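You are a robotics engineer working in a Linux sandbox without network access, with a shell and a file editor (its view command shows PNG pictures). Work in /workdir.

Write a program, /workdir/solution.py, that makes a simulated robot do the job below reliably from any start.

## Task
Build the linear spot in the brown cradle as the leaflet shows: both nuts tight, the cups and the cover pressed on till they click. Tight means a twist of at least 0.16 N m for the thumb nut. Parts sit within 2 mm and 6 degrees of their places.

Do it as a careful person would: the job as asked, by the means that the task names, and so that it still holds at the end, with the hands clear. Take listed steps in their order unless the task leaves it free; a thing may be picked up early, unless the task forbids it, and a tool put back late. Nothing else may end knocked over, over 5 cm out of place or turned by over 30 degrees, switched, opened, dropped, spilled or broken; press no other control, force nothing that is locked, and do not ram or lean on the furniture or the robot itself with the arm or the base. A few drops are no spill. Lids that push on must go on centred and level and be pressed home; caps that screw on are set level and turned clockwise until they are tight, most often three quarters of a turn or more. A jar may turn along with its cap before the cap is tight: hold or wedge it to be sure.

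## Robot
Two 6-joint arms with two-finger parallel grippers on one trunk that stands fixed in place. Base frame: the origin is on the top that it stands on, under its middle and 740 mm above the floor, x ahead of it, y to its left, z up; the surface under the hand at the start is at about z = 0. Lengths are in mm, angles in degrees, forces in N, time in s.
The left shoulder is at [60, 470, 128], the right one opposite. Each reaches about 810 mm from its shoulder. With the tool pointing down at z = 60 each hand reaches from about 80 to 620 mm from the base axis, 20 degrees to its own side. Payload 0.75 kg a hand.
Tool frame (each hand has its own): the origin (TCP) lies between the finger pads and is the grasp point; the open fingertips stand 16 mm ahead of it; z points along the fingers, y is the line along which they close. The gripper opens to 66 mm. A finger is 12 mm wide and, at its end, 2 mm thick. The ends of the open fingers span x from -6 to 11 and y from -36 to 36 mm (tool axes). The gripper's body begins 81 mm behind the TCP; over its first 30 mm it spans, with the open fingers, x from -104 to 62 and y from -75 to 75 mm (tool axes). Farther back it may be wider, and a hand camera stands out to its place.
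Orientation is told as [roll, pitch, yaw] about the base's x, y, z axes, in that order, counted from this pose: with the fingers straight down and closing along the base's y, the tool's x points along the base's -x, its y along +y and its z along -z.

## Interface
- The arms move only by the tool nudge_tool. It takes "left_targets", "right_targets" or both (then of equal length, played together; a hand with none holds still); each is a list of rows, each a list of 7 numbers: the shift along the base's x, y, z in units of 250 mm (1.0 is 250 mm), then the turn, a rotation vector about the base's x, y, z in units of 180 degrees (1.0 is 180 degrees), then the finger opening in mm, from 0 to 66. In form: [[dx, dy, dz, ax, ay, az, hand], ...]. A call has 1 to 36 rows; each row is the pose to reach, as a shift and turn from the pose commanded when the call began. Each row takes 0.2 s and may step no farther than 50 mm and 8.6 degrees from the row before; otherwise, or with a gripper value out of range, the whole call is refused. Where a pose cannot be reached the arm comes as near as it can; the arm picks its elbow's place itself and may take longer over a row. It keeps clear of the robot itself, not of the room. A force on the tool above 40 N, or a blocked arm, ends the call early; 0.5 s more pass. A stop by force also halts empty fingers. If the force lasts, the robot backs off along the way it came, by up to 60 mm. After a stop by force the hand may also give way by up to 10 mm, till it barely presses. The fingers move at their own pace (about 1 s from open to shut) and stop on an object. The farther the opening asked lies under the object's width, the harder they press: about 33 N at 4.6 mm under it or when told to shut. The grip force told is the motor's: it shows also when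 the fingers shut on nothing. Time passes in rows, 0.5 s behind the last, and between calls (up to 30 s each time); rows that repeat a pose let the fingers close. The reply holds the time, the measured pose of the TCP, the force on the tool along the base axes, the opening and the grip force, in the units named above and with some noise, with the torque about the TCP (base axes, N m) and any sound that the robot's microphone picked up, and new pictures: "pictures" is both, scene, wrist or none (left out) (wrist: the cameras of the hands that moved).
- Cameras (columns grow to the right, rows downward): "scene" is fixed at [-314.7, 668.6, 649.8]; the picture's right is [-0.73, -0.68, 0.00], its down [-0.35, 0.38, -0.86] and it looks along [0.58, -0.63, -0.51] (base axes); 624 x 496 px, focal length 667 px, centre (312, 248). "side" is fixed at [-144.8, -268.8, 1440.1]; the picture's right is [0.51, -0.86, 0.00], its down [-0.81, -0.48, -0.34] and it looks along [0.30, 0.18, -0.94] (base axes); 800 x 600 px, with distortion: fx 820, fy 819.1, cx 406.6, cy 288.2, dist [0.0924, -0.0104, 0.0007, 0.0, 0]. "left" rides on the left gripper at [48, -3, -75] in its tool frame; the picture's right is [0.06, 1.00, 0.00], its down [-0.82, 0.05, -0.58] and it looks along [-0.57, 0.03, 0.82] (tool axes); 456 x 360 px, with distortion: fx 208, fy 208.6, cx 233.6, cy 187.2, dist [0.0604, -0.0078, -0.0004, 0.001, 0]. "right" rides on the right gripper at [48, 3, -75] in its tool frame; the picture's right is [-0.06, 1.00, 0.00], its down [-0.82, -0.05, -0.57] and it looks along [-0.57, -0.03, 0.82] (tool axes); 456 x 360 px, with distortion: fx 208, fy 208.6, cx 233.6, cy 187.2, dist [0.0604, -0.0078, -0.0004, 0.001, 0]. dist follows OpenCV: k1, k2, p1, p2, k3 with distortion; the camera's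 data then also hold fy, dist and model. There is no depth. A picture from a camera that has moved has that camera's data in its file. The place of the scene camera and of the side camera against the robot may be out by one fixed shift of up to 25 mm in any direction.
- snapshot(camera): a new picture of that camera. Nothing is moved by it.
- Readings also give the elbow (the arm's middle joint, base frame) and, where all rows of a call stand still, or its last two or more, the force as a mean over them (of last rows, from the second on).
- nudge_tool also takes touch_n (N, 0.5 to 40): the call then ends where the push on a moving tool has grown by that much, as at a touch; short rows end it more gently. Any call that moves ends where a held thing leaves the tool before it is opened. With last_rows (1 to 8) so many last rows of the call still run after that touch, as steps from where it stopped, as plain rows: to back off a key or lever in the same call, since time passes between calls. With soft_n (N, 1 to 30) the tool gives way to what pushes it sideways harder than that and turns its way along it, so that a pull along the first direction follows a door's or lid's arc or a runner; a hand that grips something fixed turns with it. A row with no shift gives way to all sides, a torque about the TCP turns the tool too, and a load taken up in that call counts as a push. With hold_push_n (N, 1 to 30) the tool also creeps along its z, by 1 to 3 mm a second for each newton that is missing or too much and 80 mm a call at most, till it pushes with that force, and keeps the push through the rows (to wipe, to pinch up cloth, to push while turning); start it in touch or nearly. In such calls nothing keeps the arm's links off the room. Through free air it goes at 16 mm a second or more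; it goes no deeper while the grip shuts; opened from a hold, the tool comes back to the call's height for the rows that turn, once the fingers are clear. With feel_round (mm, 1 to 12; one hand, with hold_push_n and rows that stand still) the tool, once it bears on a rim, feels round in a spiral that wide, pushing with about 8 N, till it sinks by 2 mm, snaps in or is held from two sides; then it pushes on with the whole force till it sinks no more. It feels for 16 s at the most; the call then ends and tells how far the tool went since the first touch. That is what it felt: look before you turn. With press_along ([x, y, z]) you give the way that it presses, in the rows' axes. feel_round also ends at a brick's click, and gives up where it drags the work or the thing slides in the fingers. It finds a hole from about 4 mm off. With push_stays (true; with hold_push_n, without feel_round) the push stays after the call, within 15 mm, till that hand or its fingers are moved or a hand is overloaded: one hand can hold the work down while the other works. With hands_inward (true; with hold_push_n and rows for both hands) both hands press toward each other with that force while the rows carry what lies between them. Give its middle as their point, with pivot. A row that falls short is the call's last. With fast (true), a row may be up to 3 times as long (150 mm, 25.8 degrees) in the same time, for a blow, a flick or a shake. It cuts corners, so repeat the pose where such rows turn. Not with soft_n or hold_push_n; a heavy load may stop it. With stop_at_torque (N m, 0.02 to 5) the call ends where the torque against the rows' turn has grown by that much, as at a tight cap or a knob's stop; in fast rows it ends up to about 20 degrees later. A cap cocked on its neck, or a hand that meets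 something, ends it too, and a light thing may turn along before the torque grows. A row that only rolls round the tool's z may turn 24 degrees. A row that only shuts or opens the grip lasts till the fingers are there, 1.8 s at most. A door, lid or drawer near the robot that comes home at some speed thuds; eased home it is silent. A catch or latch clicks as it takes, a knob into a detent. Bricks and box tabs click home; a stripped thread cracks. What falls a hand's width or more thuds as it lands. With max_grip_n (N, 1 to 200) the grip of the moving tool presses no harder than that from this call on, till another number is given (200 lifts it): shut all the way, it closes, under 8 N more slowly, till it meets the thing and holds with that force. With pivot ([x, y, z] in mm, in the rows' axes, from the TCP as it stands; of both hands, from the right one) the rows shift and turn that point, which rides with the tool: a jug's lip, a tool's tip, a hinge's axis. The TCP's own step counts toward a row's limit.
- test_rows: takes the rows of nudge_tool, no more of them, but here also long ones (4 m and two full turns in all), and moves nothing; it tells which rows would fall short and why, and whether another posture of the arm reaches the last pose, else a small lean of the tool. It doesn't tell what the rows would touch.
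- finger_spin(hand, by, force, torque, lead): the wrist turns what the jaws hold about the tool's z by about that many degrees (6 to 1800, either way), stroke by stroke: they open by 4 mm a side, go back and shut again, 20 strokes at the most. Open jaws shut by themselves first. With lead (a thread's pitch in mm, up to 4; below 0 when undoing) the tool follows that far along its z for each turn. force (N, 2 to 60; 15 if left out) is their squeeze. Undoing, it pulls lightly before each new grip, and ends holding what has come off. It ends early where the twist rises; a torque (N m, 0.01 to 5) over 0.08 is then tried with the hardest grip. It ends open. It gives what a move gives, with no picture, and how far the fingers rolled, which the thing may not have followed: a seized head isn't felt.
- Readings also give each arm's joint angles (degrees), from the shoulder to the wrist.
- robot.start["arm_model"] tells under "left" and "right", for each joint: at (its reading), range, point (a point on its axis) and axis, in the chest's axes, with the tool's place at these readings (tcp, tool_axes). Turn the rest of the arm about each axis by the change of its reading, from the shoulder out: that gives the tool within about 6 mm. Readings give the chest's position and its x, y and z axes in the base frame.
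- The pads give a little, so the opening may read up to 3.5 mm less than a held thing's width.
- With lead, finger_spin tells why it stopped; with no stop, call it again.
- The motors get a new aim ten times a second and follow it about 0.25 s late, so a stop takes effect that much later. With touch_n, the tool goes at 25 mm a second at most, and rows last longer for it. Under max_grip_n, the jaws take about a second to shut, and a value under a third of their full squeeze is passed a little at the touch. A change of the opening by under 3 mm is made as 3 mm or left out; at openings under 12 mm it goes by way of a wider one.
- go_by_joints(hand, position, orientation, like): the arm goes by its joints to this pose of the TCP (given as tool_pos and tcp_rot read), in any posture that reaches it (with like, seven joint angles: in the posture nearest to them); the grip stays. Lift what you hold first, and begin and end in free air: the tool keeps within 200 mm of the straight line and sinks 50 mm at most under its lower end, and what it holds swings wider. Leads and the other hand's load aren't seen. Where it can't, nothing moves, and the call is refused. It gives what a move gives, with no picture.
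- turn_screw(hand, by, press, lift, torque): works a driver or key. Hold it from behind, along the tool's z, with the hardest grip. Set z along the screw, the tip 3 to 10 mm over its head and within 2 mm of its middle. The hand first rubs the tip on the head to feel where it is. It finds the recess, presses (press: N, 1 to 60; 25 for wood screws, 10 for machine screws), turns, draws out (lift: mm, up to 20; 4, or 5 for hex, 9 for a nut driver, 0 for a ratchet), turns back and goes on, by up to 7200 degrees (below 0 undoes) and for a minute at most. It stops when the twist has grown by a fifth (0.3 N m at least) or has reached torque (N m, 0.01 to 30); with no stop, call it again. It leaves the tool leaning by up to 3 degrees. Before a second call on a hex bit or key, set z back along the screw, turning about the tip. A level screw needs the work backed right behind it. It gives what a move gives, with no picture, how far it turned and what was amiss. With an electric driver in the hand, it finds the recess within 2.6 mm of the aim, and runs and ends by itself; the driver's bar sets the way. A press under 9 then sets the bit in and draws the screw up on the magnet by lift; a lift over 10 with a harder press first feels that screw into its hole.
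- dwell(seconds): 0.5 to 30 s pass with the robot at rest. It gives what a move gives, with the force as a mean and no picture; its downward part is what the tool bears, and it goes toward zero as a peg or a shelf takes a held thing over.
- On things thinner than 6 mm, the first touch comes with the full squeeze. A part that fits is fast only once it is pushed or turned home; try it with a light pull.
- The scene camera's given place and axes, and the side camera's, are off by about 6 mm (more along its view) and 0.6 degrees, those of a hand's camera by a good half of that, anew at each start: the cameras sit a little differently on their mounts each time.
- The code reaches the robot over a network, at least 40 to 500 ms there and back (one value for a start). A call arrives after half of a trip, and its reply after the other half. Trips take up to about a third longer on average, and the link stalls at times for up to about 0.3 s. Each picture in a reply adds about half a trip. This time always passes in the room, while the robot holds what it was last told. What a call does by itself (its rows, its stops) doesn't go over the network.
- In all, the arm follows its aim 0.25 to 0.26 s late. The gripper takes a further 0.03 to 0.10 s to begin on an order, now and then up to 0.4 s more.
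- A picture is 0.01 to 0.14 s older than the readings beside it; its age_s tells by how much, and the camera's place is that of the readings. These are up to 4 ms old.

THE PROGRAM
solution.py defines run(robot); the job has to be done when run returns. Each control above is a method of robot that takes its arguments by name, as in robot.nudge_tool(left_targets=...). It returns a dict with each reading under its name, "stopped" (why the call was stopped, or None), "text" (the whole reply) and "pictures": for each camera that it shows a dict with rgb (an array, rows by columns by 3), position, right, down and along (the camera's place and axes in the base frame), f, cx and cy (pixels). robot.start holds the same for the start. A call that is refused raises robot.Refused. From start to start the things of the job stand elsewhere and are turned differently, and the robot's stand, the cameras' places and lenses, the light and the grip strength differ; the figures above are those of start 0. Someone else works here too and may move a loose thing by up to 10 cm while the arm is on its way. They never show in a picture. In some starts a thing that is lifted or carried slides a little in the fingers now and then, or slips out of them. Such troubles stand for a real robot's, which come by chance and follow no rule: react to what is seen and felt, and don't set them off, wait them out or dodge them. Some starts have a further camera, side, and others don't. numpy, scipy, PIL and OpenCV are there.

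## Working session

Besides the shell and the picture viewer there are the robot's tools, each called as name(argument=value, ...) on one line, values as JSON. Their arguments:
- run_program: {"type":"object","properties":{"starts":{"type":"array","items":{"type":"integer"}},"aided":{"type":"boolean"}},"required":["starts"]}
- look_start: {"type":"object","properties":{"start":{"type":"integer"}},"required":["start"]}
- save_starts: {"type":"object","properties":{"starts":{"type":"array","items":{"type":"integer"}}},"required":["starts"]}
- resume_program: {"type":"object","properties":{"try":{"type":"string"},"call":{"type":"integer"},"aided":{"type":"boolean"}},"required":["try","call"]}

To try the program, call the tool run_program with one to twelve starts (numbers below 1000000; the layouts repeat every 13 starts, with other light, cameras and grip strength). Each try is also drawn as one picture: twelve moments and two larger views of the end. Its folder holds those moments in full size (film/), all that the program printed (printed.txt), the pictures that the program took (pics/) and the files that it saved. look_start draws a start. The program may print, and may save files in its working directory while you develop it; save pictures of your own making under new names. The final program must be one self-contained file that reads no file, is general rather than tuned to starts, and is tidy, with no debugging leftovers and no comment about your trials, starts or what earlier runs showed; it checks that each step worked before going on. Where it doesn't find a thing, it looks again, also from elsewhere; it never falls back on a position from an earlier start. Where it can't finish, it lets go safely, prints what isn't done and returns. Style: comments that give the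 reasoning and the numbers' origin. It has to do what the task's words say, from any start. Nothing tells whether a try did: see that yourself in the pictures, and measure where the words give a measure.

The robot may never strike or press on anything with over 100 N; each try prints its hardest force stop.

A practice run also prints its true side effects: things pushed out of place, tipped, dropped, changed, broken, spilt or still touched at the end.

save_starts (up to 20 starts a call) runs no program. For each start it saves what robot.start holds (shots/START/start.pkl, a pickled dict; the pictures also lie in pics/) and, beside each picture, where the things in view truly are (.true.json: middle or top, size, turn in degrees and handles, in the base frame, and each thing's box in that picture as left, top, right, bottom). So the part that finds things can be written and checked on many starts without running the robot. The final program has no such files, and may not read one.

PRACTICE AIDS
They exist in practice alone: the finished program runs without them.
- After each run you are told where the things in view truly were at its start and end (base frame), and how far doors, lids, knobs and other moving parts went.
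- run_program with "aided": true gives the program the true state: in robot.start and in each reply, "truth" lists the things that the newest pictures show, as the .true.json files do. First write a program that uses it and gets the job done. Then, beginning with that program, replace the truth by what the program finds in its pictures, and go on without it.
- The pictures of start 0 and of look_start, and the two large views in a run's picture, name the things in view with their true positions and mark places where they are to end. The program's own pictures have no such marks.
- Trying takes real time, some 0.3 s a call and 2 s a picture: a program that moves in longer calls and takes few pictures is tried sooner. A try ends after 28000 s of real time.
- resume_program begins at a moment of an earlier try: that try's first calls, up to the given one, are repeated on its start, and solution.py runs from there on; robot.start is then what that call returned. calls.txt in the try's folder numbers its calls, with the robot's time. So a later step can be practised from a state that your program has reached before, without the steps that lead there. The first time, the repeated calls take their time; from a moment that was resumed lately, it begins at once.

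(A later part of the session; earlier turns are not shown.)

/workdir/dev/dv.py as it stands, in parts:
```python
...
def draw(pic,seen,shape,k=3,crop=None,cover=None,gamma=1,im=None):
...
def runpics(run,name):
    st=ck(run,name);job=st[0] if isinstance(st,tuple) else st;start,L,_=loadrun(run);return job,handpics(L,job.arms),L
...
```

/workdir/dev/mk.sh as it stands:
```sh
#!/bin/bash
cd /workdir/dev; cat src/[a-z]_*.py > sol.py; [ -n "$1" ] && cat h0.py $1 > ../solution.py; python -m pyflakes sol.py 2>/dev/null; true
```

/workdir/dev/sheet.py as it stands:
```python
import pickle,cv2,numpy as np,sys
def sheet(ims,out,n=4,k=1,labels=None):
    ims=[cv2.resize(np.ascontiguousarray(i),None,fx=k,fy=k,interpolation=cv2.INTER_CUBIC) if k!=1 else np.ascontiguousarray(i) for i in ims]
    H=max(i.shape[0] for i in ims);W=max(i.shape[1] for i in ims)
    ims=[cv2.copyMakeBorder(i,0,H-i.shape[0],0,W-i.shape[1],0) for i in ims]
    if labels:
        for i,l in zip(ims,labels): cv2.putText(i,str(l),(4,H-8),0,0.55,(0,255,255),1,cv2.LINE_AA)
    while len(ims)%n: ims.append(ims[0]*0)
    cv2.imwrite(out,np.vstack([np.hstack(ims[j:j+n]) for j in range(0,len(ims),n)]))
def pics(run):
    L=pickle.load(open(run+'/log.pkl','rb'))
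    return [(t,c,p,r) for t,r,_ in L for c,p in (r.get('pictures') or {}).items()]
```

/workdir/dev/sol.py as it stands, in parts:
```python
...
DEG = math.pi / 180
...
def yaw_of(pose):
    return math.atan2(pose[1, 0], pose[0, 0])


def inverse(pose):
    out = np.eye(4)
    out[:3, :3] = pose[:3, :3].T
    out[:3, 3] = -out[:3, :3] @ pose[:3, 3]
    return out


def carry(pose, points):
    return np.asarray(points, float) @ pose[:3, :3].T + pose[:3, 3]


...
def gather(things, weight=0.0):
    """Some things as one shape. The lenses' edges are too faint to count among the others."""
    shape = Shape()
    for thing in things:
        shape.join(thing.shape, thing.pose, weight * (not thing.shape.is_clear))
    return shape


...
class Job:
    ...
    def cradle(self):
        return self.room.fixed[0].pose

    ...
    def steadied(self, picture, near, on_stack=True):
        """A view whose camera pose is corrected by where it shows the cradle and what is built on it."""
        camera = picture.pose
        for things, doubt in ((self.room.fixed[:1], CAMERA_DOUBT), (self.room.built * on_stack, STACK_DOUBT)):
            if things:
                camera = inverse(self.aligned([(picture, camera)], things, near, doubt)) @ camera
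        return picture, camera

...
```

```bash
cd /workdir/dev; grep -n "sink at" ../runs/063_start78/out.txt | sed -n 12,15p; n=$(grep -n "sink at \[ 0.22 -3.39" ../runs/063_start78/out.txt | cut -d: -f1); sed -n "$((n-140)),$((n+3))p" ../runs/063_start78/out.txt | grep -v pushed | cut -c1-150 | tail -90; cat dv.py
```

```text
498:  sink at [ 0.22 -3.39 -0.06]
518:  sink at [-0.2  -3.25 -0.09]
538:  sink at [-0.27 -2.68  0.5 ]
557:  sink at [-0.03 -2.46  0.17]
    aligned ['carrier'] [-0.03 -0.05 -0.   -0.    0.    0.01] 1.0 37
   real 1962 cpu 66
CHECKPOINT 793 793
CUP 793 1859 right True 0.1 [ 216.45 -344.66   -0.03] [329.96 -13.29  54.  ] tilt 5 9.0
  refit cup [ 0.06 -0.39  0.1  -0.15 -0.02 -0.01] 0.89 60
  refit cup [-0.03 -0.13 -0.03 -0.05  0.05  0.  ] 0.94 60
  at grasp [ 0.47  0.3   0.26 -0.15  0.37  0.27]
  in hand [ 0.56 -0.16  0.25 -0.07  0.19  0.02] 0.97 36 26.4
  in hand [-0.18 -0.07  0.58  0.18 -0.38 -0.  ] 0.96 36 26.4
  in hand [-0.    0.14 -0.05  0.32 -0.09  0.  ] 0.96 36 26.4
    aligned ['cradle'] [ 0.33  0.12  0.15  0.02 -0.02  0.02] 1.0 43
    aligned ['sink'] [ 0.03 -0.35 -0.   -0.    0.   -0.11] 0.98 60
  measured [ 0.09  0.44  0.02  0.12 -0.02  0.  ] 0.96 off [ 1.55  0.02  5.81  0.03 -0.83  0.05]
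  settled 814 [-0.22 -0.51 -0.09]
    aligned ['cradle'] [ 0.31  0.15  0.11  0.02 -0.02  0.02] 0.99 43
    aligned ['sink'] [ 0.02 -0.33 -0.   -0.    0.   -0.08] 0.95 59
  measured [-0.03 -0.04 -0.02  0.02  0.01  0.  ] 0.94 off [ 1.23 -0.23  5.99 -0.02 -0.74  0.07]
  settled 820 [-0.05  0.1  -0.1 ]
  lowered to 62.8 824 [ 0.13  0.42  0.52  0.27  0.   -0.19] [-1.5, -1.9, -1.0]
    aligned ['cradle'] [0.03 0.26 0.17 0.05 0.01 0.01] 1.0 49
    aligned ['sink'] [ 0.03 -0.31 -0.   -0.    0.   -0.1 ] 0.98 90
  seat cup 829 [-0.25 -0.05  1.55  0.46 -0.31 -0.  ] 0.96 56
    aligned ['cradle'] [0.03 0.26 0.17 0.05 0.01 0.01] 1.0 49
    aligned ['sink'] [ 0.03 -0.32 -0.   -0.    0.   -0.11] 0.98 90
    aligned ['carrier'] [ 0.02 -0.04 -0.   -0.   -0.    0.04] 1.0 30
   real 2026 cpu 67
CHECKPOINT 829 829
CUP 829 1935 right True 0.8 [ 263.64 -180.65    0.2 ] [330.19  18.34  54.  ] tilt 13 9.0
  refit cup [ 0.07 -0.   -0.14  0.    0.06 -0.02] 0.94 60
  refit cup [ 0.05 -0.24  0.13 -0.05 -0.15 -0.  ] 0.92 60
  at grasp [ 0.09 -0.28  0.22  0.59  0.59 -0.05]
  in hand [ 0.31 -0.09  0.26  0.45  0.05 -0.26] 0.93 38 26.7
  in hand [-0.1   0.15  0.23  0.35 -0.32 -0.  ] 0.95 38 26.7
  in hand [-0.02  0.08  0.05  0.11 -0.13  0.  ] 0.97 38 26.7
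    aligned ['cradle'] [0.02 0.18 0.11 0.02 0.   0.01] 0.97 74
    aligned ['sink'] [-0.01 -0.14 -0.   -0.    0.   -0.04] 0.85 60
  measured [ 0.02  0.05 -0.19  0.13 -0.02  0.  ] 0.99 off [ 2.29 -1.46  7.69 -0.26 -1.03  0.02]
  settled 851 [-0.14 -0.03 -0.09]
    aligned ['cradle'] [ 0.22  0.13  0.13  0.02 -0.01  0.02] 0.98 71
    aligned ['sink'] [ 0.04 -0.12 -0.   -0.    0.   -0.08] 0.79 73
  measured [-0.02  0.23 -0.04 -0.04  0.02  0.  ] 0.99 off [ 0.91 -0.05  7.16  0.03 -0.73  0.08]
  settled 852 [ 0.09 -0.16 -0.09]
  lowered to 62.8 856 [-0.08  0.98  0.02  0.44  0.05  0.02] [1.0, 1.1, 0.7]
    aligned ['cradle'] [ 0.39  0.17  0.16  0.03 -0.02  0.  ] 0.98 74
    aligned ['sink'] [-0.01 -0.07 -0.   -0.    0.   -0.09] 0.96 84
  seat cup 861 [-0.11 -0.06  1.67  0.33 -0.55  0.01] 0.95 55
    aligned ['cradle'] [ 0.39  0.16  0.16  0.03 -0.02  0.  ] 0.98 74
    aligned ['sink'] [-0.02 -0.06  0.   -0.    0.   -0.11] 0.96 84
    aligned ['carrier'] [-0.01 -0.01  0.   -0.   -0.    0.05] 1.0 20
   real 2077 cpu 68
CHECKPOINT 861 861
CUP 861 2000 right True 1.5 [490.41 -46.32  -0.12] [330.37  50.27  54.  ] tilt 21 9.0
  refit cup [ 0.14 -0.01  0.11 -0.01 -0.1   0.02] 0.98 61
  refit cup [ 0.17 -0.11  0.    0.04 -0.06  0.01] 1.0 61
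  at grasp [ 0.96  0.64  0.53 -0.24  0.59  0.16]
  in hand [ 0.    1.29 -0.19  0.02  0.05 -0.01] 0.97 38 27.1
  in hand [-0.01 -0.15  0.16 -0.21 -0.37 -0.  ] 0.95 39 27.1
  in hand [ 0.01  0.06 -0.16  0.02  0.39 -0.  ] 0.99 38 27.1
    aligned ['cradle'] [-0.09  0.1   0.15  0.01  0.02 -0.01] 0.98 60
    aligned ['sink'] [ 1.39  0.1   0.    0.   -0.    0.26] 0.78 32
  measured [-0.69  1.24  0.07  0.01 -0.07 -0.  ] 0.96 off [ 0.13  0.04  7.32 -0.23 -0.81  0.06]
  settled 881 [ 0.38  0.53 -0.09]
    aligned ['cradle'] [-0.08  0.09  0.11  0.01  0.02 -0.02] 0.98 60
    aligned ['sink'] [ 1.42 -0.07  0.   -0.   -0.    0.27] 0.76 32
  measured [ 0.13  0.11  0.05  0.06  0.02 -0.  ] 0.99 off [ 0.26  0.15  7.28 -0.17 -0.78  0.05]
  settled 889 [ 0.33  0.3  -0.19]
  lowered to 62.8 893 [ 0.54 -0.26  0.52 -0.22 -0.28  0.02] [2.5, 2.5, -0.2]
    aligned ['cradle'] [ 0.12  0.13  0.01  0.01 -0.01  0.01] 0.97 58
    aligned ['sink'] [ 0.05  0.08 -0.   -0.    0.    0.02] 0.84 77
  seat cup 898 [ 0.48  0.21  0.78  0.12 -0.55 -0.02] 0.97 52
    aligned ['cradle'] [ 0.12  0.13  0.01  0.01 -0.01  0.01] 0.97 58
    aligned ['sink'] [ 0.81  0.08 -0.01 -0.   -0.    1.05] 0.81 86
    aligned ['carrier'] [-0.07  0.05  0.    0.    0.   -0.01] 0.62 10
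   real 2142 cpu 69
CHECKPOINT 898 898
    aligned ['cradle'] [-0.22 -0.2   0.19  0.01  0.02 -0.02] 0.99 77
    aligned ['sink'] [ 0.03 -0.16 -0.    0.   -0.   -0.73] 0.58 164
  now at [-0.53  0.04  0.01  0.03  0.01 -0.  ]
  touch right 7.280705636403326 [-1.07  0.36  7.37  1.39  0.69  0.04] 10.9 2.9742899512435894
  # 916 {'heard': 'snap'}
    aligned ['cradle'] [-0.09 -0.13  0.11  0.    0.01 -0.06] 0.99 78
    aligned ['sink'] [-0.1   0.11 -0.    0.   -0.   -0.73] 0.56 150
  seat cup 921 [ 0.38 -2.22 -0.74 -1.32 -0.52 -0.01] 0.85 50
    aligned ['cradle'] [-0.09 -0.13  0.11  0.    0.01 -0.06] 0.99 78
    aligned ['sink'] [-0.14  0.18 -0.02 -0.   -0.01 -0.73] 0.62 211
    aligned ['carrier'] [-0.26  0.17 -0.   -0.    0.    0.03] 0.58 112
  sink at [ 0.22 -3.39 -0.06]
   real 2223 cpu 70
CHECKPOINT 921 921
    aligned ['cradle'] [-0.09 -0.26  0.12 -0.02  0.01 -0.01] 1.0 53
import sys,os,pickle,glob
HERE=os.path.dirname(os.path.abspath(__file__))
PIXEL_MIDDLE=0.5
os.system(HERE+'/mk.sh')
from sol import *
import rec
from sheet import sheet,pics
import lib0
def draw(pic,seen,shape,k=3,crop=None,cover=None,gamma=1,im=None):
    if im is None: im=cv2.resize((255*(pic.rgb[:,:,::-1]/255)**gamma).astype(np.uint8),None,fx=k,fy=k,interpolation=cv2.INTER_CUBIC)
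    m=Marks(pic,seen,shape,cover)
    if len(m.points):
        m.search(3);gap,tr=m.match(seen,.7)
        for p,g,t in zip(m.pixels,gap,tr):
            cv2.circle(im,tuple(np.round(((p+.5)*k-.5)*8).astype(int)),9,(0,255,0) if (abs(g)<.9 and t>.03) else (255,0,255),-1,cv2.LINE_AA,3)
    if crop and len(m.points):
        lo=np.maximum(((m.pixels.min(0)-crop)*k).astype(int),0);hi=((m.pixels.max(0)+crop)*k).astype(int)
        im=im[lo[1]:hi[1],lo[0]:hi[0]]
    return im
def shapefit(make,par,free,obs,its=4,reach=(4,2.5,1.5,1.5),doubt=spread(30,10),tie=None,verbose=True):
    """obs: list of [pic, seen]; fits params 'free' and a pose per picture."""
    par=dict(par)
    for rc in reach:
        sh=make(**par);n=len(free);H=np.eye(n)*1e-2;g=np.zeros(n);tot=0;ss=0
        alt=[make(**{**par,k:par[k]+1e-4}) for k in free]
        for o in obs:
            pic=o[0];d=o[2] if len(o)>2 else doubt
            f=Fit([(pic,np.eye(4))],sh,o[1],d,(rc,));seen=f.pose
            if len(o)<=2:o[1]=seen
            m=Marks(pic,seen,sh)
            if len(m.points)<10: continue
            m.search(rc+1);gap,tr=m.match(seen,max(.6,rc*.5));A=m.slopes(seen);w=tr*m.weights/.25
            eye=inverse(seen)[:3,3];B=np.zeros((len(gap),n));P0=sh.facing(eye)[0]
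            for j,s2 in enumerate(alt):
                P1=s2.facing(eye)[0]
                if P1.shape==P0.shape:B[:,j]=(np.clip((P1-P0)[m.index]/1e-4,-5,5)*A[:,:3]).sum(1)
            AW=A.T*w;pr=np.linalg.inv(d);S=np.linalg.inv(AW@A+pr);C=AW@B
            ga=AW@gap-(pr@to_twist(inverse(o[1])@seen))
            H+=(B.T*w)@B-C.T@S@C;g+=(B.T*w)@gap-C.T@S@ga;tot+=w.sum();ss+=w@gap**2
        dx=np.linalg.solve(H,g)
        for k,d in zip(free,dx):par[k]+=d
    sd=np.sqrt(np.diag(np.linalg.inv(H)))
    if verbose:print('rms %.3f'%np.sqrt(ss/tot),' '.join('%s=%.2f(%.2f)'%(k,par[k],s) for k,s in zip(free,sd)))
    return par
def ortho(pic,seen,x0,x1,y0,y1,z,k):
    gx,gy=np.meshgrid(x0+(np.arange(int((x1-x0)*k))+.5)/k,y1-(np.arange(int((y1-y0)*k))+.5)/k)
    L=carry(seen,np.dstack([gx,gy,gx*0+z]));px=pic.project(L)
    return pic.sample(px),pic.shows(px),L
def grid(im,x0,y1,k,step=10):
    im=np.ascontiguousarray(im)
    for x in np.arange(np.ceil(x0/step)*step,x0+im.shape[1]/k,step):
        u=int((x-x0)*k);cv2.line(im,(u,0),(u,8),(0,255,255));cv2.putText(im,'%g'%x,(u-8,20),0,.35,(0,255,255))
    for y in np.arange(np.floor(y1/step)*step,y1-im.shape[0]/k,-step):
        v=int((y1-y)*k);cv2.line(im,(0,v),(8,v),(0,255,255));cv2.putText(im,'%g'%y,(10,v+4),0,.35,(0,255,255))
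    return im
np.set_printoptions(suppress=True,linewidth=170,precision=2)
class Fake:
    def __init__(s,start):s.start=start
def loadrun(run):
    start,L,*base=pickle.load(open(sorted(glob.glob(f'/workdir/runs/{run}*'))[0]+'/log.pkl','rb'))
    L=[('','',{},{},0)]*(base[0] if base else 0)+L
    A=[Arm(Link(Fake(start)),h) for h in('left','right')];A[0].other,A[1].other=A[::-1]
    return start,L,A
def handpics(L,arms,tags=None):
    V=[]
    for i,(t,n,kw,r,dt) in enumerate(L):
        if tags is None or t in tags or t.split(' ')[0] in tags:
            for a in arms:
                if a.side in (r.get('pictures') or {}) and a.side+'_joint angles' in r:p=HandPicture(a,r);p.tag=t;p.call=i+1;V.append(p)
    return V
def bgr(p,g=1):return (255*(p.rgb[...,::-1]/255)**g).astype(np.uint8)
class Dummy:
    start={};Refused=Exception
def ck(run,name):return rec.restore(Dummy(),run,name)[1]
import json
NAMES={'heat sink':'sink','copper bar':'bar','led strip':'strip','lens carrier':'carrier','spring clip':'clip','cell lens':'lens','thumb nut':'nut','glare cup':'cup'}
def topose(t):
    k=NAMES.get(t['name'],'cover');P=lying(*t['centre'][:2],t['yaw']*DEG,t['foot_top_z'][0]);return k,P
def truth(s):
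    T={}
    for f in glob.glob(f'/workdir/shots/{s%13}/pics/*.true.json'):
        for t in json.load(open(f))['things']:T[(t['name'],*t['centre'])]=t
    return list(T.values())
def survey(s,cals=None):
    start,L,arms=loadrun(f'010_start{s}');E,C=(cals or pickle.load(open(HERE+'/cal12.pkl','rb')))[s]
    for a,e in zip(arms,E):a.errors=e.copy()
    V=handpics(L,arms)
    for a in arms:a.table_colour=np.median([np.median(p.rgb[p.clear],0) for p in V if p.arm is a and p.tag=='survey'],0)
    return arms,C,V
def runpics(run,name):
    st=ck(run,name);job=st[0] if isinstance(st,tuple) else st;start,L,_=loadrun(run);return job,handpics(L,job.arms),L
def zoom(p,P,shape,r=70,k=5,at=(0,0,0),cover=None,g=.7,marks=True):
    seen=inverse(p.pose)@P;c=p.project(carry(seen,at));im=draw(p,seen,shape,k,cover=cover,gamma=g) if marks else cv2.resize(bgr(p,g),None,fx=k,fy=k,interpolation=cv2.INTER_CUBIC)
    return cv2.getRectSubPix(im,(2*r*k,int(1.5*r*k)),tuple(map(float,(c+.5)*k)))
```

```bash
cd /workdir/dev; for s in 79 80 81 82 83 84 85 86 87 88 89; do echo == $s $(grep "sink at" ../runs/063_start$s/out.txt | sed -E 's/.*\[ *([-0-9.]+) +([-0-9.]+) +([-0-9.]+) *\]/\2/' | tr '\n' ' '); done; for s in 79 80 81 82 83 84 85 86 87 88 89; do echo == $s $(grep "sink at" ../runs/063_start$s/out.txt | sed -E 's/.*\[ *([-0-9.]+) +([-0-9.]+) +([-0-9.]+) *\]/\3/' | tr '\n' ' '); done
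```

```text
== 79 0.3 0.38 0.09 0.14 0.36 -1.7 -1.38 -1.24 -1.27 -1.29 -1.31 -0.33 0.65 0.67 0.29 0.25 -0.37 -0.24 -0.71
== 80 -0.09 -0.1 -0.2 -0.11 0.06 -0.03 -0.31 -0.17 -0.3 0.24 0.27 0.8 0.45 0.36 0.84 0.75 -0.71 0.29 0.06
== 81 -0.55 -0.33 -0.52 -0.92 -0.36 -0.54 -0.44 -0.47 -0.5 -0.58 -0.49 -1.5 -1.88 -1.57 -1.99 -2.08 -2.33 -1.27 -1.13
== 82 -0.54 -0.14 -0.64 -0.56 -0.32 -0.3 -0.23 -0.15 -0.34 -0.2 0.33 0.29 0.55 0.4 0.44 0.26 0.37 0.11 -0.61
== 83 -0.26 0.42 -0.55 -0.36 -1.18 -1.19 -1.2 -1.09 -0.96 -1.1 -0.95 0.45 0.18 0.54 0.64 0.5 -0.53 -1.48 -1.41
== 84 -0.5 -0.16 0.25 0.35 0.19 0.48 0.44 0.55 0.54 0.68 0.66 0.52 0.58 0.69 0.79 0.77 0.26 0.34 0.61
== 85 -0.2 -0.32 -0.25 -0.31 -0.17 -0.16 -0.12 -0.02 -0.11 -0.29 -0.33 -0.12 -0.33 0.57 0.2 -0.01 0.05 -0.6 -1.09
== 86 -0.11 0.11 -0.09 0.08 0.37 0.38 0.38 0.51 0.55 0.37 0.22 0.06 0.09 0.11 0.6 0.55 0.29 0.38 -0.37
== 87 -0.44 -0.31 -0.49 -1.25 -0.76 -0.96 -0.83 -0.96 -0.78 -0.75 -0.65 -0.77 -1.56 -2.3 -2.02 -2.06 -2.07 -1.88 -2.42
== 88 -0.09 -0.2 -0.62 -1.25 -0.94 -0.67 -0.6 -0.49 -0.61 -0.64 -0.62 -0.84 -0.81 -0.51 -0.87 -0.85 -0.92 -1.12 -0.79
== 89 -0.11 -0.23 -0.35 -0.22 -0.02 -0.08 0.01 0.09 0.26 0.34 0.35 0.51 0.63 0.79 0.76 0.82 0.91 0.51 0.27
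== 79 -0.11 -0.17 -0.15 -0.11 -0.3 -0.56 -0.45 -0.31 -0.26 -0.28 -0.23 0.18 0.58 0.29 0.41 0.31 0.61 0.53 0.4
== 80 0.22 0.19 0.19 0.22 0.1 -0.04 0.03 0.04 -0.02 -0.1 -0.05 -0.16 -0.12 -0.05 0.02 0.07 -0.18 -0.02 -0.02
== 81 -0.02 -0.01 0.01 0.04 -0.16 -0.15 -0.13 -0.12 -0.16 -0.14 -0.13 0.42 -0.13 0.14 0.03 0.32 0.3 0.24 0.08
== 82 -0.18 -0. 0.08 0.02 -0.42 -0.45 -0.34 -0.35 -0.49 -0.38 -0.69 -0.04 -0.08 -0.41 -0.53 -0.53 -0.5 -0.45 -0.09
== 83 -0.27 -0.21 -0.12 -0.06 0.12 0.11 0.12 0.13 0.09 -0.01 -0. 1.01 0.77 -0.34 -0.07 0.11 0.86 0.24 0.23
== 84 -0.14 0.07 0.26 0.21 -0.2 -0.15 -0.03 -0.03 -0.05 -0.06 -0.15 -0.09 0.02 0.02 -0.15 -0.08 -0.01 0.07 -0.04
== 85 0.12 0.06 0.09 0.04 -0.32 -0.25 -0.35 -0.28 -0.31 -0.32 -0.29 -0.15 -0.05 0.31 -0.36 -0.2 -0.15 -0.11 0.08
== 86 0.21 0.59 0.34 0.28 -0.27 -0.05 -0.12 -0.12 -0.09 -0.11 -0.21 -0.01 -0.15 -0.19 -0.18 -0.12 -0.08 0.07 0.2
== 87 -0.15 0.11 0.01 0.19 -0.2 -0.13 -0.1 -0.16 -0.21 -0.18 -0.12 -0.07 0.41 -0.36 -0.2 -0.18 0.32 0.33 0.24
== 88 -0.08 0.03 -0.12 -0.01 -0.25 -0.33 -0.41 -0.45 -0.36 -0.43 -0.42 -0.5 -0.43 -0.35 -0.45 -0.2 -0.24 -0.68 -0.55
== 89 -0.02 0.05 0.03 -0.03 -0.28 -0.31 -0.25 -0.25 -0.36 -0.37 -0.32 -0.21 -0.21 -0.02 -0.32 -0.13 0.11 0.2 0.2
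```

```bash
cd /workdir/dev; cat > t60.py <<'E'
from dv import *
run,name=sys.argv[1:3];calls=list(map(int,sys.argv[3:]))
job,V,L=runpics(run,name);ims=[]
print([(t.kind,*np.round(carry(inverse(job.cradle),t.pose[:3,3])[:2],1),round((yaw_of(inverse(job.cradle)@t.pose)/DEG+90)%180-90,2)) for t in job.room.built+job.room.set_on])
for p in V:
    if p.call in calls:
        _,cam=job.steadied(p,job.cradle[:3,3],False)
        frame=np.eye(4);sh=gather(job.room.built+job.room.set_on,1.0)
        im=draw(p,inverse(cam),sh,2,gamma=.7)[::-1,::-1].copy();cv2.putText(im,'%d %s'%(p.call,p.arm.side),(3,14),0,.5,(0,255,255));ims.append(im)
while len(ims)%2:ims.append(ims[0]*0)
cv2.imwrite('v/a.png',np.vstack([np.hstack(ims[i:i+2]) for i in range(0,len(ims),2)]));print([p.call for p in V if p.call>calls[0]-60][:50])
E
python t60.py 063_start78 1021 1003 1042
```

```text
[('sink', 0.9, -2.3, 0.63), ('bar', 3.1, -1.1, 0.9), ('strip', 1.2, -1.8, 0.61), ('carrier', 0.6, -1.8, 0.96), ('nut', 98.7, 0.2, 0.64), ('nut', -97.2, -2.7, 0.63), ('lens', -63.7, -2.3, 0.96), ('lens', 65.0, -0.7, 0.96), ('lens', -31.7, -1.3, 0.96), ('lens', 32.0, -1.1, 0.96), ('lens', 1.2, -1.8, 0.95), ('cup', -31.8, -0.1, 0.96), ('cup', -63.7, -0.5, 0.96), ('cup', 0.5, -0.4, 0.96), ('cup', 32.4, 0.1, 0.95), ('cup', 64.4, -0.5, 0.95)]
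    aligned ['cradle'] [ 0.08 -0.1  -0.02  0.01 -0.   -0.01] 0.97 66
    aligned ['cradle'] [ 0.17 -0.02 -0.03 -0.    0.    0.  ] 0.98 16
[950, 952, 974, 977, 1001, 1003, 1021, 1024, 1027, 1036, 1038, 1040, 1042, 1046, 1060, 1062, 1064, 1078, 1080, 1082, 1098, 1111, 1114, 1123, 1125, 1127, 1129, 1132, 1146, 1148, 1150, 1161, 1163, 1166, 1184, 1197, 1200, 1209, 1211, 1213, 1215, 1218, 1230, 1232, 1234, 1246, 1248, 1251, 1266, 1279]
```

View /workdir/dev/v/a.png

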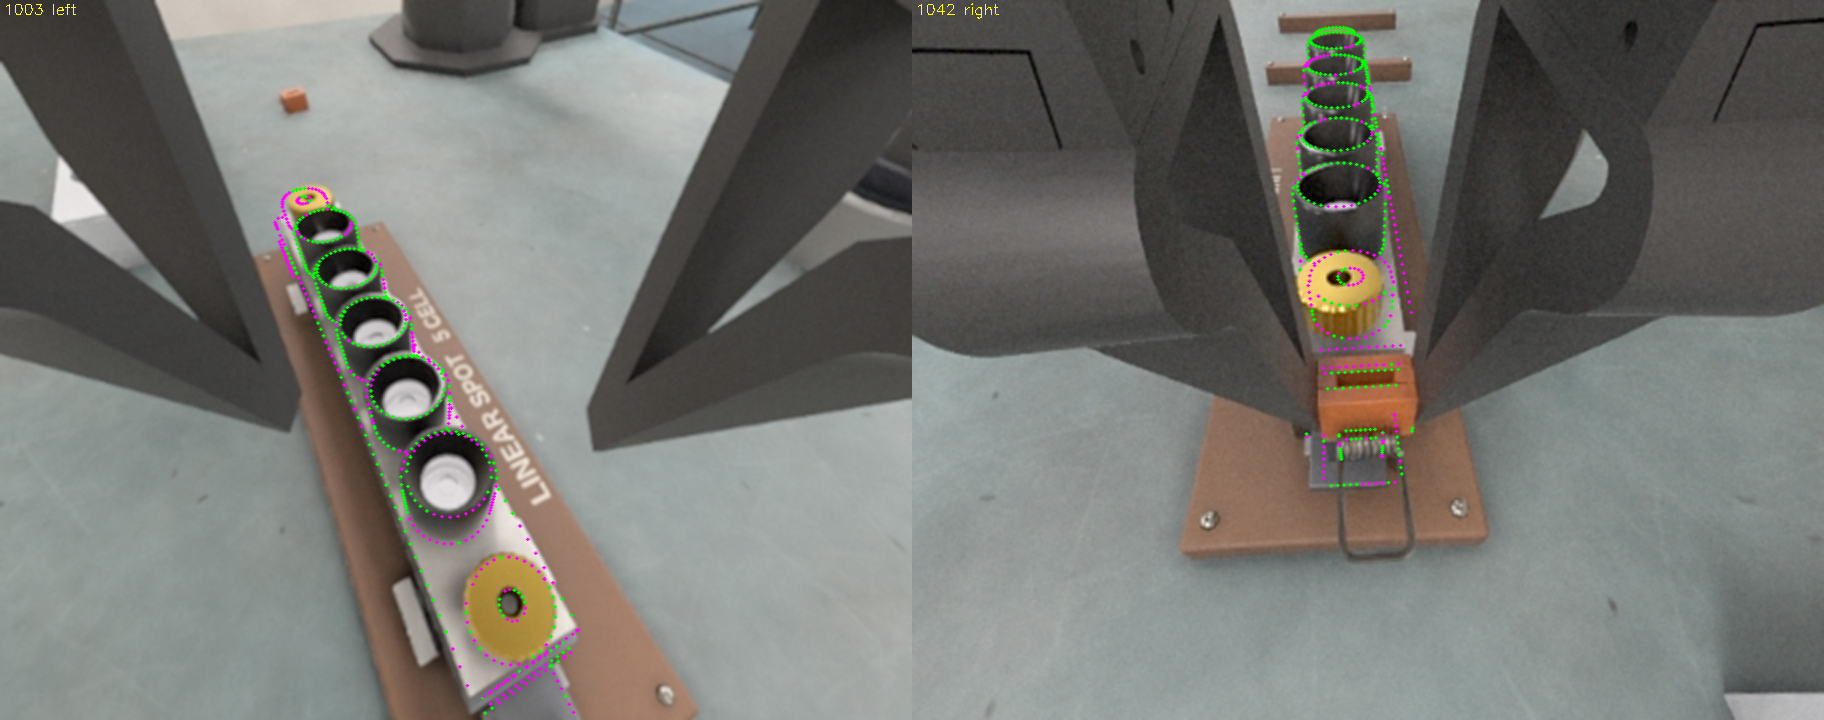

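```bash
cd /workdir/dev
grep -n "set_on\|\.built" src/*.py | grep -v "^src/i_job" ; grep -n "def things" -A8 src/h_plan.py; grep -n "def gather" -A14 src/*.py; grep -n "^class Thing" -A32 src/*.py | cut -d- -f3-; grep -n "^class Fit" -A62 src/b_vision.py | cut -d- -f2-; grep -n "^def best_fit" -A22 src/*.py | cut -d- -f3-
```

```text
src/h_plan.py:64:        self.fixed, self.built, self.loose = [], [], []
src/h_plan.py:65:        self.set_on = []                # parts at their places that are not yet fast or checked
src/h_plan.py:69:        return [thing for thing in self.fixed + self.built + self.set_on + self.loose if thing is not without]
68:    def things(self, without=None):
69-        return [thing for thing in self.fixed + self.built + self.set_on + self.loose if thing is not without]
70-
71-    def solids(self, without=None):
72-        shape = gather(self.things(without)).join(ROBOT, weight=0)
73-        for cradle in self.fixed[:1]:
74-            shape.join(Shape().solid(-145, 145, -40, 50, 0, PLATE_TOP), cradle.pose, 0)
75-        return shape
76-
src/d_parts.py:163:def gather(things, weight=0.0):
src/d_parts.py-164-    """Some things as one shape. The lenses' edges are too faint to count among the others."""
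src/d_parts.py-165-    shape = Shape()
src/d_parts.py-166-    for thing in things:
src/d_parts.py-167-        shape.join(thing.shape, thing.pose, weight * (not thing.shape.is_clear))
src/d_parts.py-168-    return shape
src/d_parts.py:148:class Thing:
    def __init__(self, kind, pose, score=1.0):
        self.kind, self.pose, self.score = kind, pose, score
        self.presses = 0                # that brought no click
        self.misfit = np.zeros((3, 3))  # where its ends and middle were last seen, in its place's frame

    @property
    def has_fallen(self):
        return self.pose[2, 2] < 0.6

    @property
    def shape(self):
        return FALLEN[self.kind] if self.has_fallen and self.kind in FALLEN else SHAPES[self.kind]


def gather(things, weight=0.0):
    """Some things as one shape. The lenses' edges are too faint to count among the others."""
    shape = Shape()
    for thing in things:
        shape.join(thing.shape, thing.pose, weight * (not thing.shape.is_clear))
    return shape
277:class Fit:
    """Fits a shape's pose to pictures. `views` are pairs of a picture and its camera's pose in
    the frame of `guess`; `doubt` is the guess's covariance; `cover` (in that frame) hides."""

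    def __init__(self, views, shape, guess, doubt, reaches=(5, 2.5, 1.5), cover=None):
        prior = np.linalg.inv(doubt)
        self.pose, self.info = guess, np.zeros((6, 6))
        self.count = self.score = 0.0
        for reach in reaches:
            hide = None if cover is None else Shape().join(cover, inverse(self.pose), 0)
            marks = [(Marks(picture, inverse(camera) @ self.pose, shape, hide), inverse(camera))
                     for picture, camera in views]
            marks = [(mark, eye) for mark, eye in marks if len(mark.points)]
            if not marks:
                break
            for mark, _ in marks:
                mark.search(reach + 1)
            for scale in np.geomspace(reach * 0.7, max(0.6, reach * 0.3), 5):
                self.info, push, found = map(sum, zip(*(mark.evidence(eye @ self.pose, scale)
                                                        for mark, eye in marks)))
                push -= prior @ to_twist(inverse(guess) @ self.pose)
                self.pose = self.pose @ from_twist(np.linalg.solve(self.info + prior, push))
            self.count = sum(mark.weights.sum() for mark, _ in marks)
            self.score = found / self.count
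        self.doubt = np.linalg.inv(self.info + prior)


def best_fit(views, shape, guesses, doubt, cover=None, good=0.85, lead=0.04):
    """Fits from one guess after another till the score is good. A later one has to lead to win."""
    best = None
    for guess in guesses:
        fit = Fit(views, shape, guess, doubt, (5, 2.5, 1.5), cover)
        fit.score *= min(1.0, fit.count / 15)
        if best is None or fit.score > best.score + lead:
            best = fit
        if best.score > good:
            break
    return best
src/b_vision.py:304:def best_fit(views, shape, guesses, doubt, cover=None, good=0.85, lead=0.04):
    """Fits from one guess after another till the score is good. A later one has to lead to win."""
    best = None
    for guess in guesses:
        fit = Fit(views, shape, guess, doubt, (5, 2.5, 1.5), cover)
        fit.score *= min(1.0, fit.count / 15)
        if best is None or fit.score > best.score + lead:
            best = fit
        if best.score > good:
            break
    return best
```

```bash
cd /workdir/dev; awk '/^CUP/{c=1} /^CLIP/{c=0} c' ../runs/063_start89/out.txt | grep -v "pushed\|aligned \['cradle\|real \|refit\|in hand" | cut -c1-140 | tail -120
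```

```text
  now at [-0.53  0.26  0.01  0.01 -0.    0.  ]
  touch right 1.6436263148325168 [ 2.91  0.51  1.51  1.15  0.44 -0.29] 11.8 2.9825223084407875
    aligned ['sink'] [-0.21 -0.22  0.    0.    0.    0.11] 0.71 152
  seat cup 918 [-0.44  0.12  0.82  0.17  0.09  0.  ] 0.84 51
TROUBLE 918 the cup did not click
CHECKPOINT 918 918
    aligned ['sink'] [-0.19 -0.11  0.    0.    0.    0.11] 0.71 160
  now at [ 0.11 -0.34  0.01  0.02  0.02 -0.  ]
  touch right 7.253574784844631 [-0.79  0.16  7.32  1.41  0.39 -0.08] 11.0 2.976864297531808
  # 933 {'heard': 'snap'}
    aligned ['sink'] [-0.47 -0.41  0.    0.    0.    0.06] 0.72 148
  seat cup 938 [-0.41  0.09  0.24 -0.49 -0.39  0.  ] 0.87 52
    aligned ['sink'] [-0.45 -0.33  0.02 -0.    0.01  0.06] 0.77 210
    aligned ['carrier'] [ 0.26 -0.12  0.   -0.   -0.   -0.11] 0.81 114
  sink at [-0.14  0.51 -0.21]
CHECKPOINT 938 938
    aligned ['sink'] [ 0.22  0.19 -0.   -0.    0.   -0.09] 0.85 125
  now at [-0.98  0.37  0.03  0.01 -0.    0.  ]
  touch left 6.854853685116694 [-0.08 -0.16  6.89  1.15  0.47  0.05] 10.8 2.997720187704314
  # 956 {'heard': 'snap'}
    aligned ['sink'] [-0.1   0.48  0.   -0.    0.   -0.  ] 0.87 123
  seat cup 961 [-0.1   0.36 -0.67 -0.79 -0.21  0.01] 0.79 50
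    aligned ['sink'] [-0.12  0.55 -0.01 -0.    0.    0.01] 0.82 183
    aligned ['carrier'] [-0.01  0.1   0.    0.    0.    0.19] 0.84 87
  sink at [ 0.41  0.63 -0.21]
CHECKPOINT 961 961
    aligned ['sink'] [-0.01 -0.16 -0.01  0.    0.    0.13] 0.8 233
  now at [-0.77 -0.09  0.02  0.03  0.01 -0.  ]
  touch right 7.265899536088568 [-0.61  1.14  7.32  1.33  0.18 -0.08] 10.6 2.9886699619124113
  # 979 {'heard': 'snap'}
    aligned ['sink'] [-0.02 -0.21 -0.02  0.    0.    0.12] 0.77 228
  seat cup 984 [-0.43 -0.65  0.7  -0.12  0.06 -0.02] 0.94 52
    aligned ['sink'] [ 0.04 -0.27 -0.03  0.    0.    0.18] 0.78 290
    aligned ['carrier'] [-0.03 -0.05 -0.   -0.    0.   -0.01] 0.76 171
  sink at [ 0.14  0.79 -0.02]
CHECKPOINT 984 984
    aligned ['sink'] [-0.08  0.03  0.01  0.    0.   -0.36] 0.78 215
  now at [-0.39  0.28 -0.02  0.04 -0.02  0.  ]
  touch right 7.669386469771638 [-1.2   0.11  7.78  0.21  1.33 -0.11] 10.6 3.0027819519619157
  # 1003 {'heard': 'snap'}
    aligned ['sink'] [-0.07 -0.08  0.    0.    0.   -0.39] 0.82 225
  seat cup 1008 [ 0.41  0.2  -0.24  0.51  0.08  0.  ] 0.89 50
    aligned ['sink'] [ 0.03 -0.09  0.    0.01  0.   -0.3 ] 0.85 287
    aligned ['carrier'] [-0.    0.06 -0.    0.   -0.   -0.04] 0.83 195
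  sink at [ 0.05  0.76 -0.32]
CHECKPOINT 1008 1008
    aligned ['sink'] [ 0.01  0.27  0.    0.   -0.    0.1 ] 0.88 299
  now at [-2.53  0.6   0.06 -0.04 -0.05 -0.  ]
  touch left 3.272718280282291 [-0.99 -0.06  3.36 -0.08  0.89 -0.09] 10.0 3.013206108561461
    aligned ['sink'] [-0.02  0.33 -0.    0.    0.    0.08] 0.84 312
  seat cup 1038 [-0.65  0.25  2.76 -0.83 -2.71 -0.01] 0.86 60
TROUBLE 1038 the cup did not click
CHECKPOINT 1038 1038
    aligned ['sink'] [-0.06  0.31 -0.01  0.   -0.    0.08] 0.83 314
  now at [-0.64 -0.17  0.03 -0.03 -0.05  0.  ]
  touch left 3.0609588480336924 [-0.97  0.34  3.14 -0.42  0.89 -0.12] 10.4 2.991101062824713
    aligned ['sink'] [-0.05  0.4  -0.    0.    0.    0.13] 0.82 303
  seat cup 1065 [ 0.21  0.8   6.28 -0.29 -1.62 -0.02] 0.92 60
    aligned ['sink'] [-0.18  0.26  0.02  0.    0.    0.21] 0.79 439
  seat cup 1067 [ 0.27 -0.43  4.44 -1.25 -2.09 -0.01] 0.92 60
    aligned ['sink'] [-0.2   0.02  0.06 -0.    0.    0.05] 0.73 418
  seat cup 1070 [ 0.21 -0.84  4.78 -1.4  -2.18  0.02] 0.95 54
TROUBLE 1070 the cup is not seated
CHECKPOINT 1070 1070
CUP 1070 2450 left True 0.1 [327.57  23.84  58.78] [326.73  23.63  54.  ] tilt 5 9.0
  at grasp [-0.32 -0.25  0.51  0.1   0.1   0.25]
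    aligned ['sink'] [-0.13  0.61 -0.01 -0.    0.    0.19] 0.84 251
  measured [ 0.44 -0.08  0.24  0.03 -0.9  -0.  ] 0.8 off [ 0.04 -1.32  6.16  0.59 -1.21 -0.43]
  settled 1093 [-0.15 -0.02  0.08]
    aligned ['sink'] [-0.14  0.62 -0.01  0.    0.    0.2 ] 0.82 250
  measured [ 0.17  0.02 -0.25 -0.1   0.3   0.  ] 0.89 off [ 0.95  0.65  7.11  0.97 -1.11 -0.09]
  settled 1094 [-0.18  0.26  0.08]
  lowered to 62.8 1099 [-0.82 -0.4  -0.01  0.3  -0.19 -0.15] [-0.1, 0.3, -0.1]
    aligned ['sink'] [-0.04  0.18  0.   -0.    0.    0.15] 0.85 272
  seat cup 1104 [0.3  0.71 0.76 0.06 0.28 0.  ] 0.53 52
    aligned ['sink'] [-0.03  0.17  0.   -0.    0.    0.15] 0.86 271
    aligned ['carrier'] [-0.01 -0.01  0.   -0.   -0.   -0.07] 0.87 192
CHECKPOINT 1104 1104
    aligned ['sink'] [-0.03  0.21 -0.01  0.    0.    0.03] 0.86 290
  now at [-0.01  1.95 -0.03 -0.01 -0.    0.  ]
  touch left 2.8274130770402195 [-1.36  0.42  2.92 -0.43  0.54 -0.04] 10.6 3.0002060582476617
    aligned ['sink'] [-0.05  0.2  -0.01  0.    0.   -0.03] 0.85 325
  seat cup 1119 [ 0.39  1.18  2.44 -0.02 -1.83  0.02] 0.78 58
TROUBLE 1119 the cup did not click
CHECKPOINT 1119 1119
    aligned ['sink'] [-0.04  0.19 -0.01  0.    0.   -0.01] 0.85 308
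  now at [-0.51 -0.36  0.02 -0.02 -0.04 -0.  ]
  touch left 3.516906029262344 [-1.03 -0.31  3.6  -0.11  0.73  0.08] 10.0 2.997638154664553
    aligned ['sink'] [-0.12  0.24 -0.01  0.    0.    0.02] 0.85 312
  seat cup 1146 [ 0.76  0.78  6.   -4.17 -1.45 -0.04] 0.85 57
    aligned ['sink'] [-0.21  0.17  0.02  0.    0.    0.12] 0.8 440
  seat cup 1148 [ 0.7   0.26  4.67 -2.82 -1.18 -0.04] 0.83 60
    aligned ['sink'] [-0.1  -0.14  0.06 -0.    0.   -0.1 ] 0.75 406
  seat cup 1151 [ 0.95 -0.17  4.95 -4.97 -2.18 -0.01] 0.96 60
TROUBLE 1151 the cup is not seated
CHECKPOINT 1151 1151
CUP 1151 2629 left True 0.1 [326.86  24.75  58.95] [326.69  23.8   54.  ] tilt 5 9.0
  at grasp [-1.07  0.6  -0.03 -0.46 -0.25  0.14]
    aligned ['sink'] [-0.12  0.42 -0.02  0.    0.    0.08] 0.87 261
  measured [ 0.43 -0.24 -0.   -0.31 -0.3  -0.  ] 0.85 off [ 2.24  0.07  6.02  0.35 -0.97 -0.24]
  settled 1178 [ 0.76 -0.21 -0.02]
    aligned ['sink'] [-0.13  0.35 -0.01 -0.    0.    0.08] 0.84 259
  measured [ 0.01  0.17 -0.07 -0.01 -0.05 -0.  ] 0.79 off [ 0.32 -0.16  6.19  0.22 -0.6   0.01]
  settled 1185 [ 0.02 -0.17 -0.13]
  lowered to 62.8 1189 [-0.8  -0.55 -0.46 -0.07 -0.08  0.06] [1.5, -0.6, -1.1]
    aligned ['sink'] [-0.06  0.14 -0.01  0.   -0.    0.06] 0.85 293
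  seat cup 1194 [ 0.08  0.55  0.02  0.23 -1.38 -0.01] 0.82 50
    aligned ['sink'] [-0.06  0.13 -0.01  0.   -0.    0.06] 0.85 290
    aligned ['carrier'] [-0.03 -0.   -0.   -0.    0.   -0.03] 0.85 197
CHECKPOINT 1194 1194
    aligned ['sink'] [-0.07  0.12 -0.01  0.    0.    0.01] 0.84 290
  now at [-0.04  0.15 -0.02  0.01  0.01 -0.  ]
  touch left 7.733609229416857 [-0.47  0.02  7.81 -0.13  1.24 -0.06] 10.6 3.009436171213956
  # 1212 {'heard': 'snap'}
    aligned ['sink'] [-0.1   0.15 -0.01  0.    0.    0.01] 0.85 311
  seat cup 1217 [-0.03  0.36 -0.05  0.28  0.43  0.  ] 0.82 50
    aligned ['sink'] [-0.07  0.16 -0.   -0.    0.   -0.03] 0.84 373
    aligned ['carrier'] [ 0.03 -0.05 -0.    0.    0.   -0.05] 0.86 264
  sink at [ 0.52  0.82 -0.13]
CHECKPOINT 1217 1217
```

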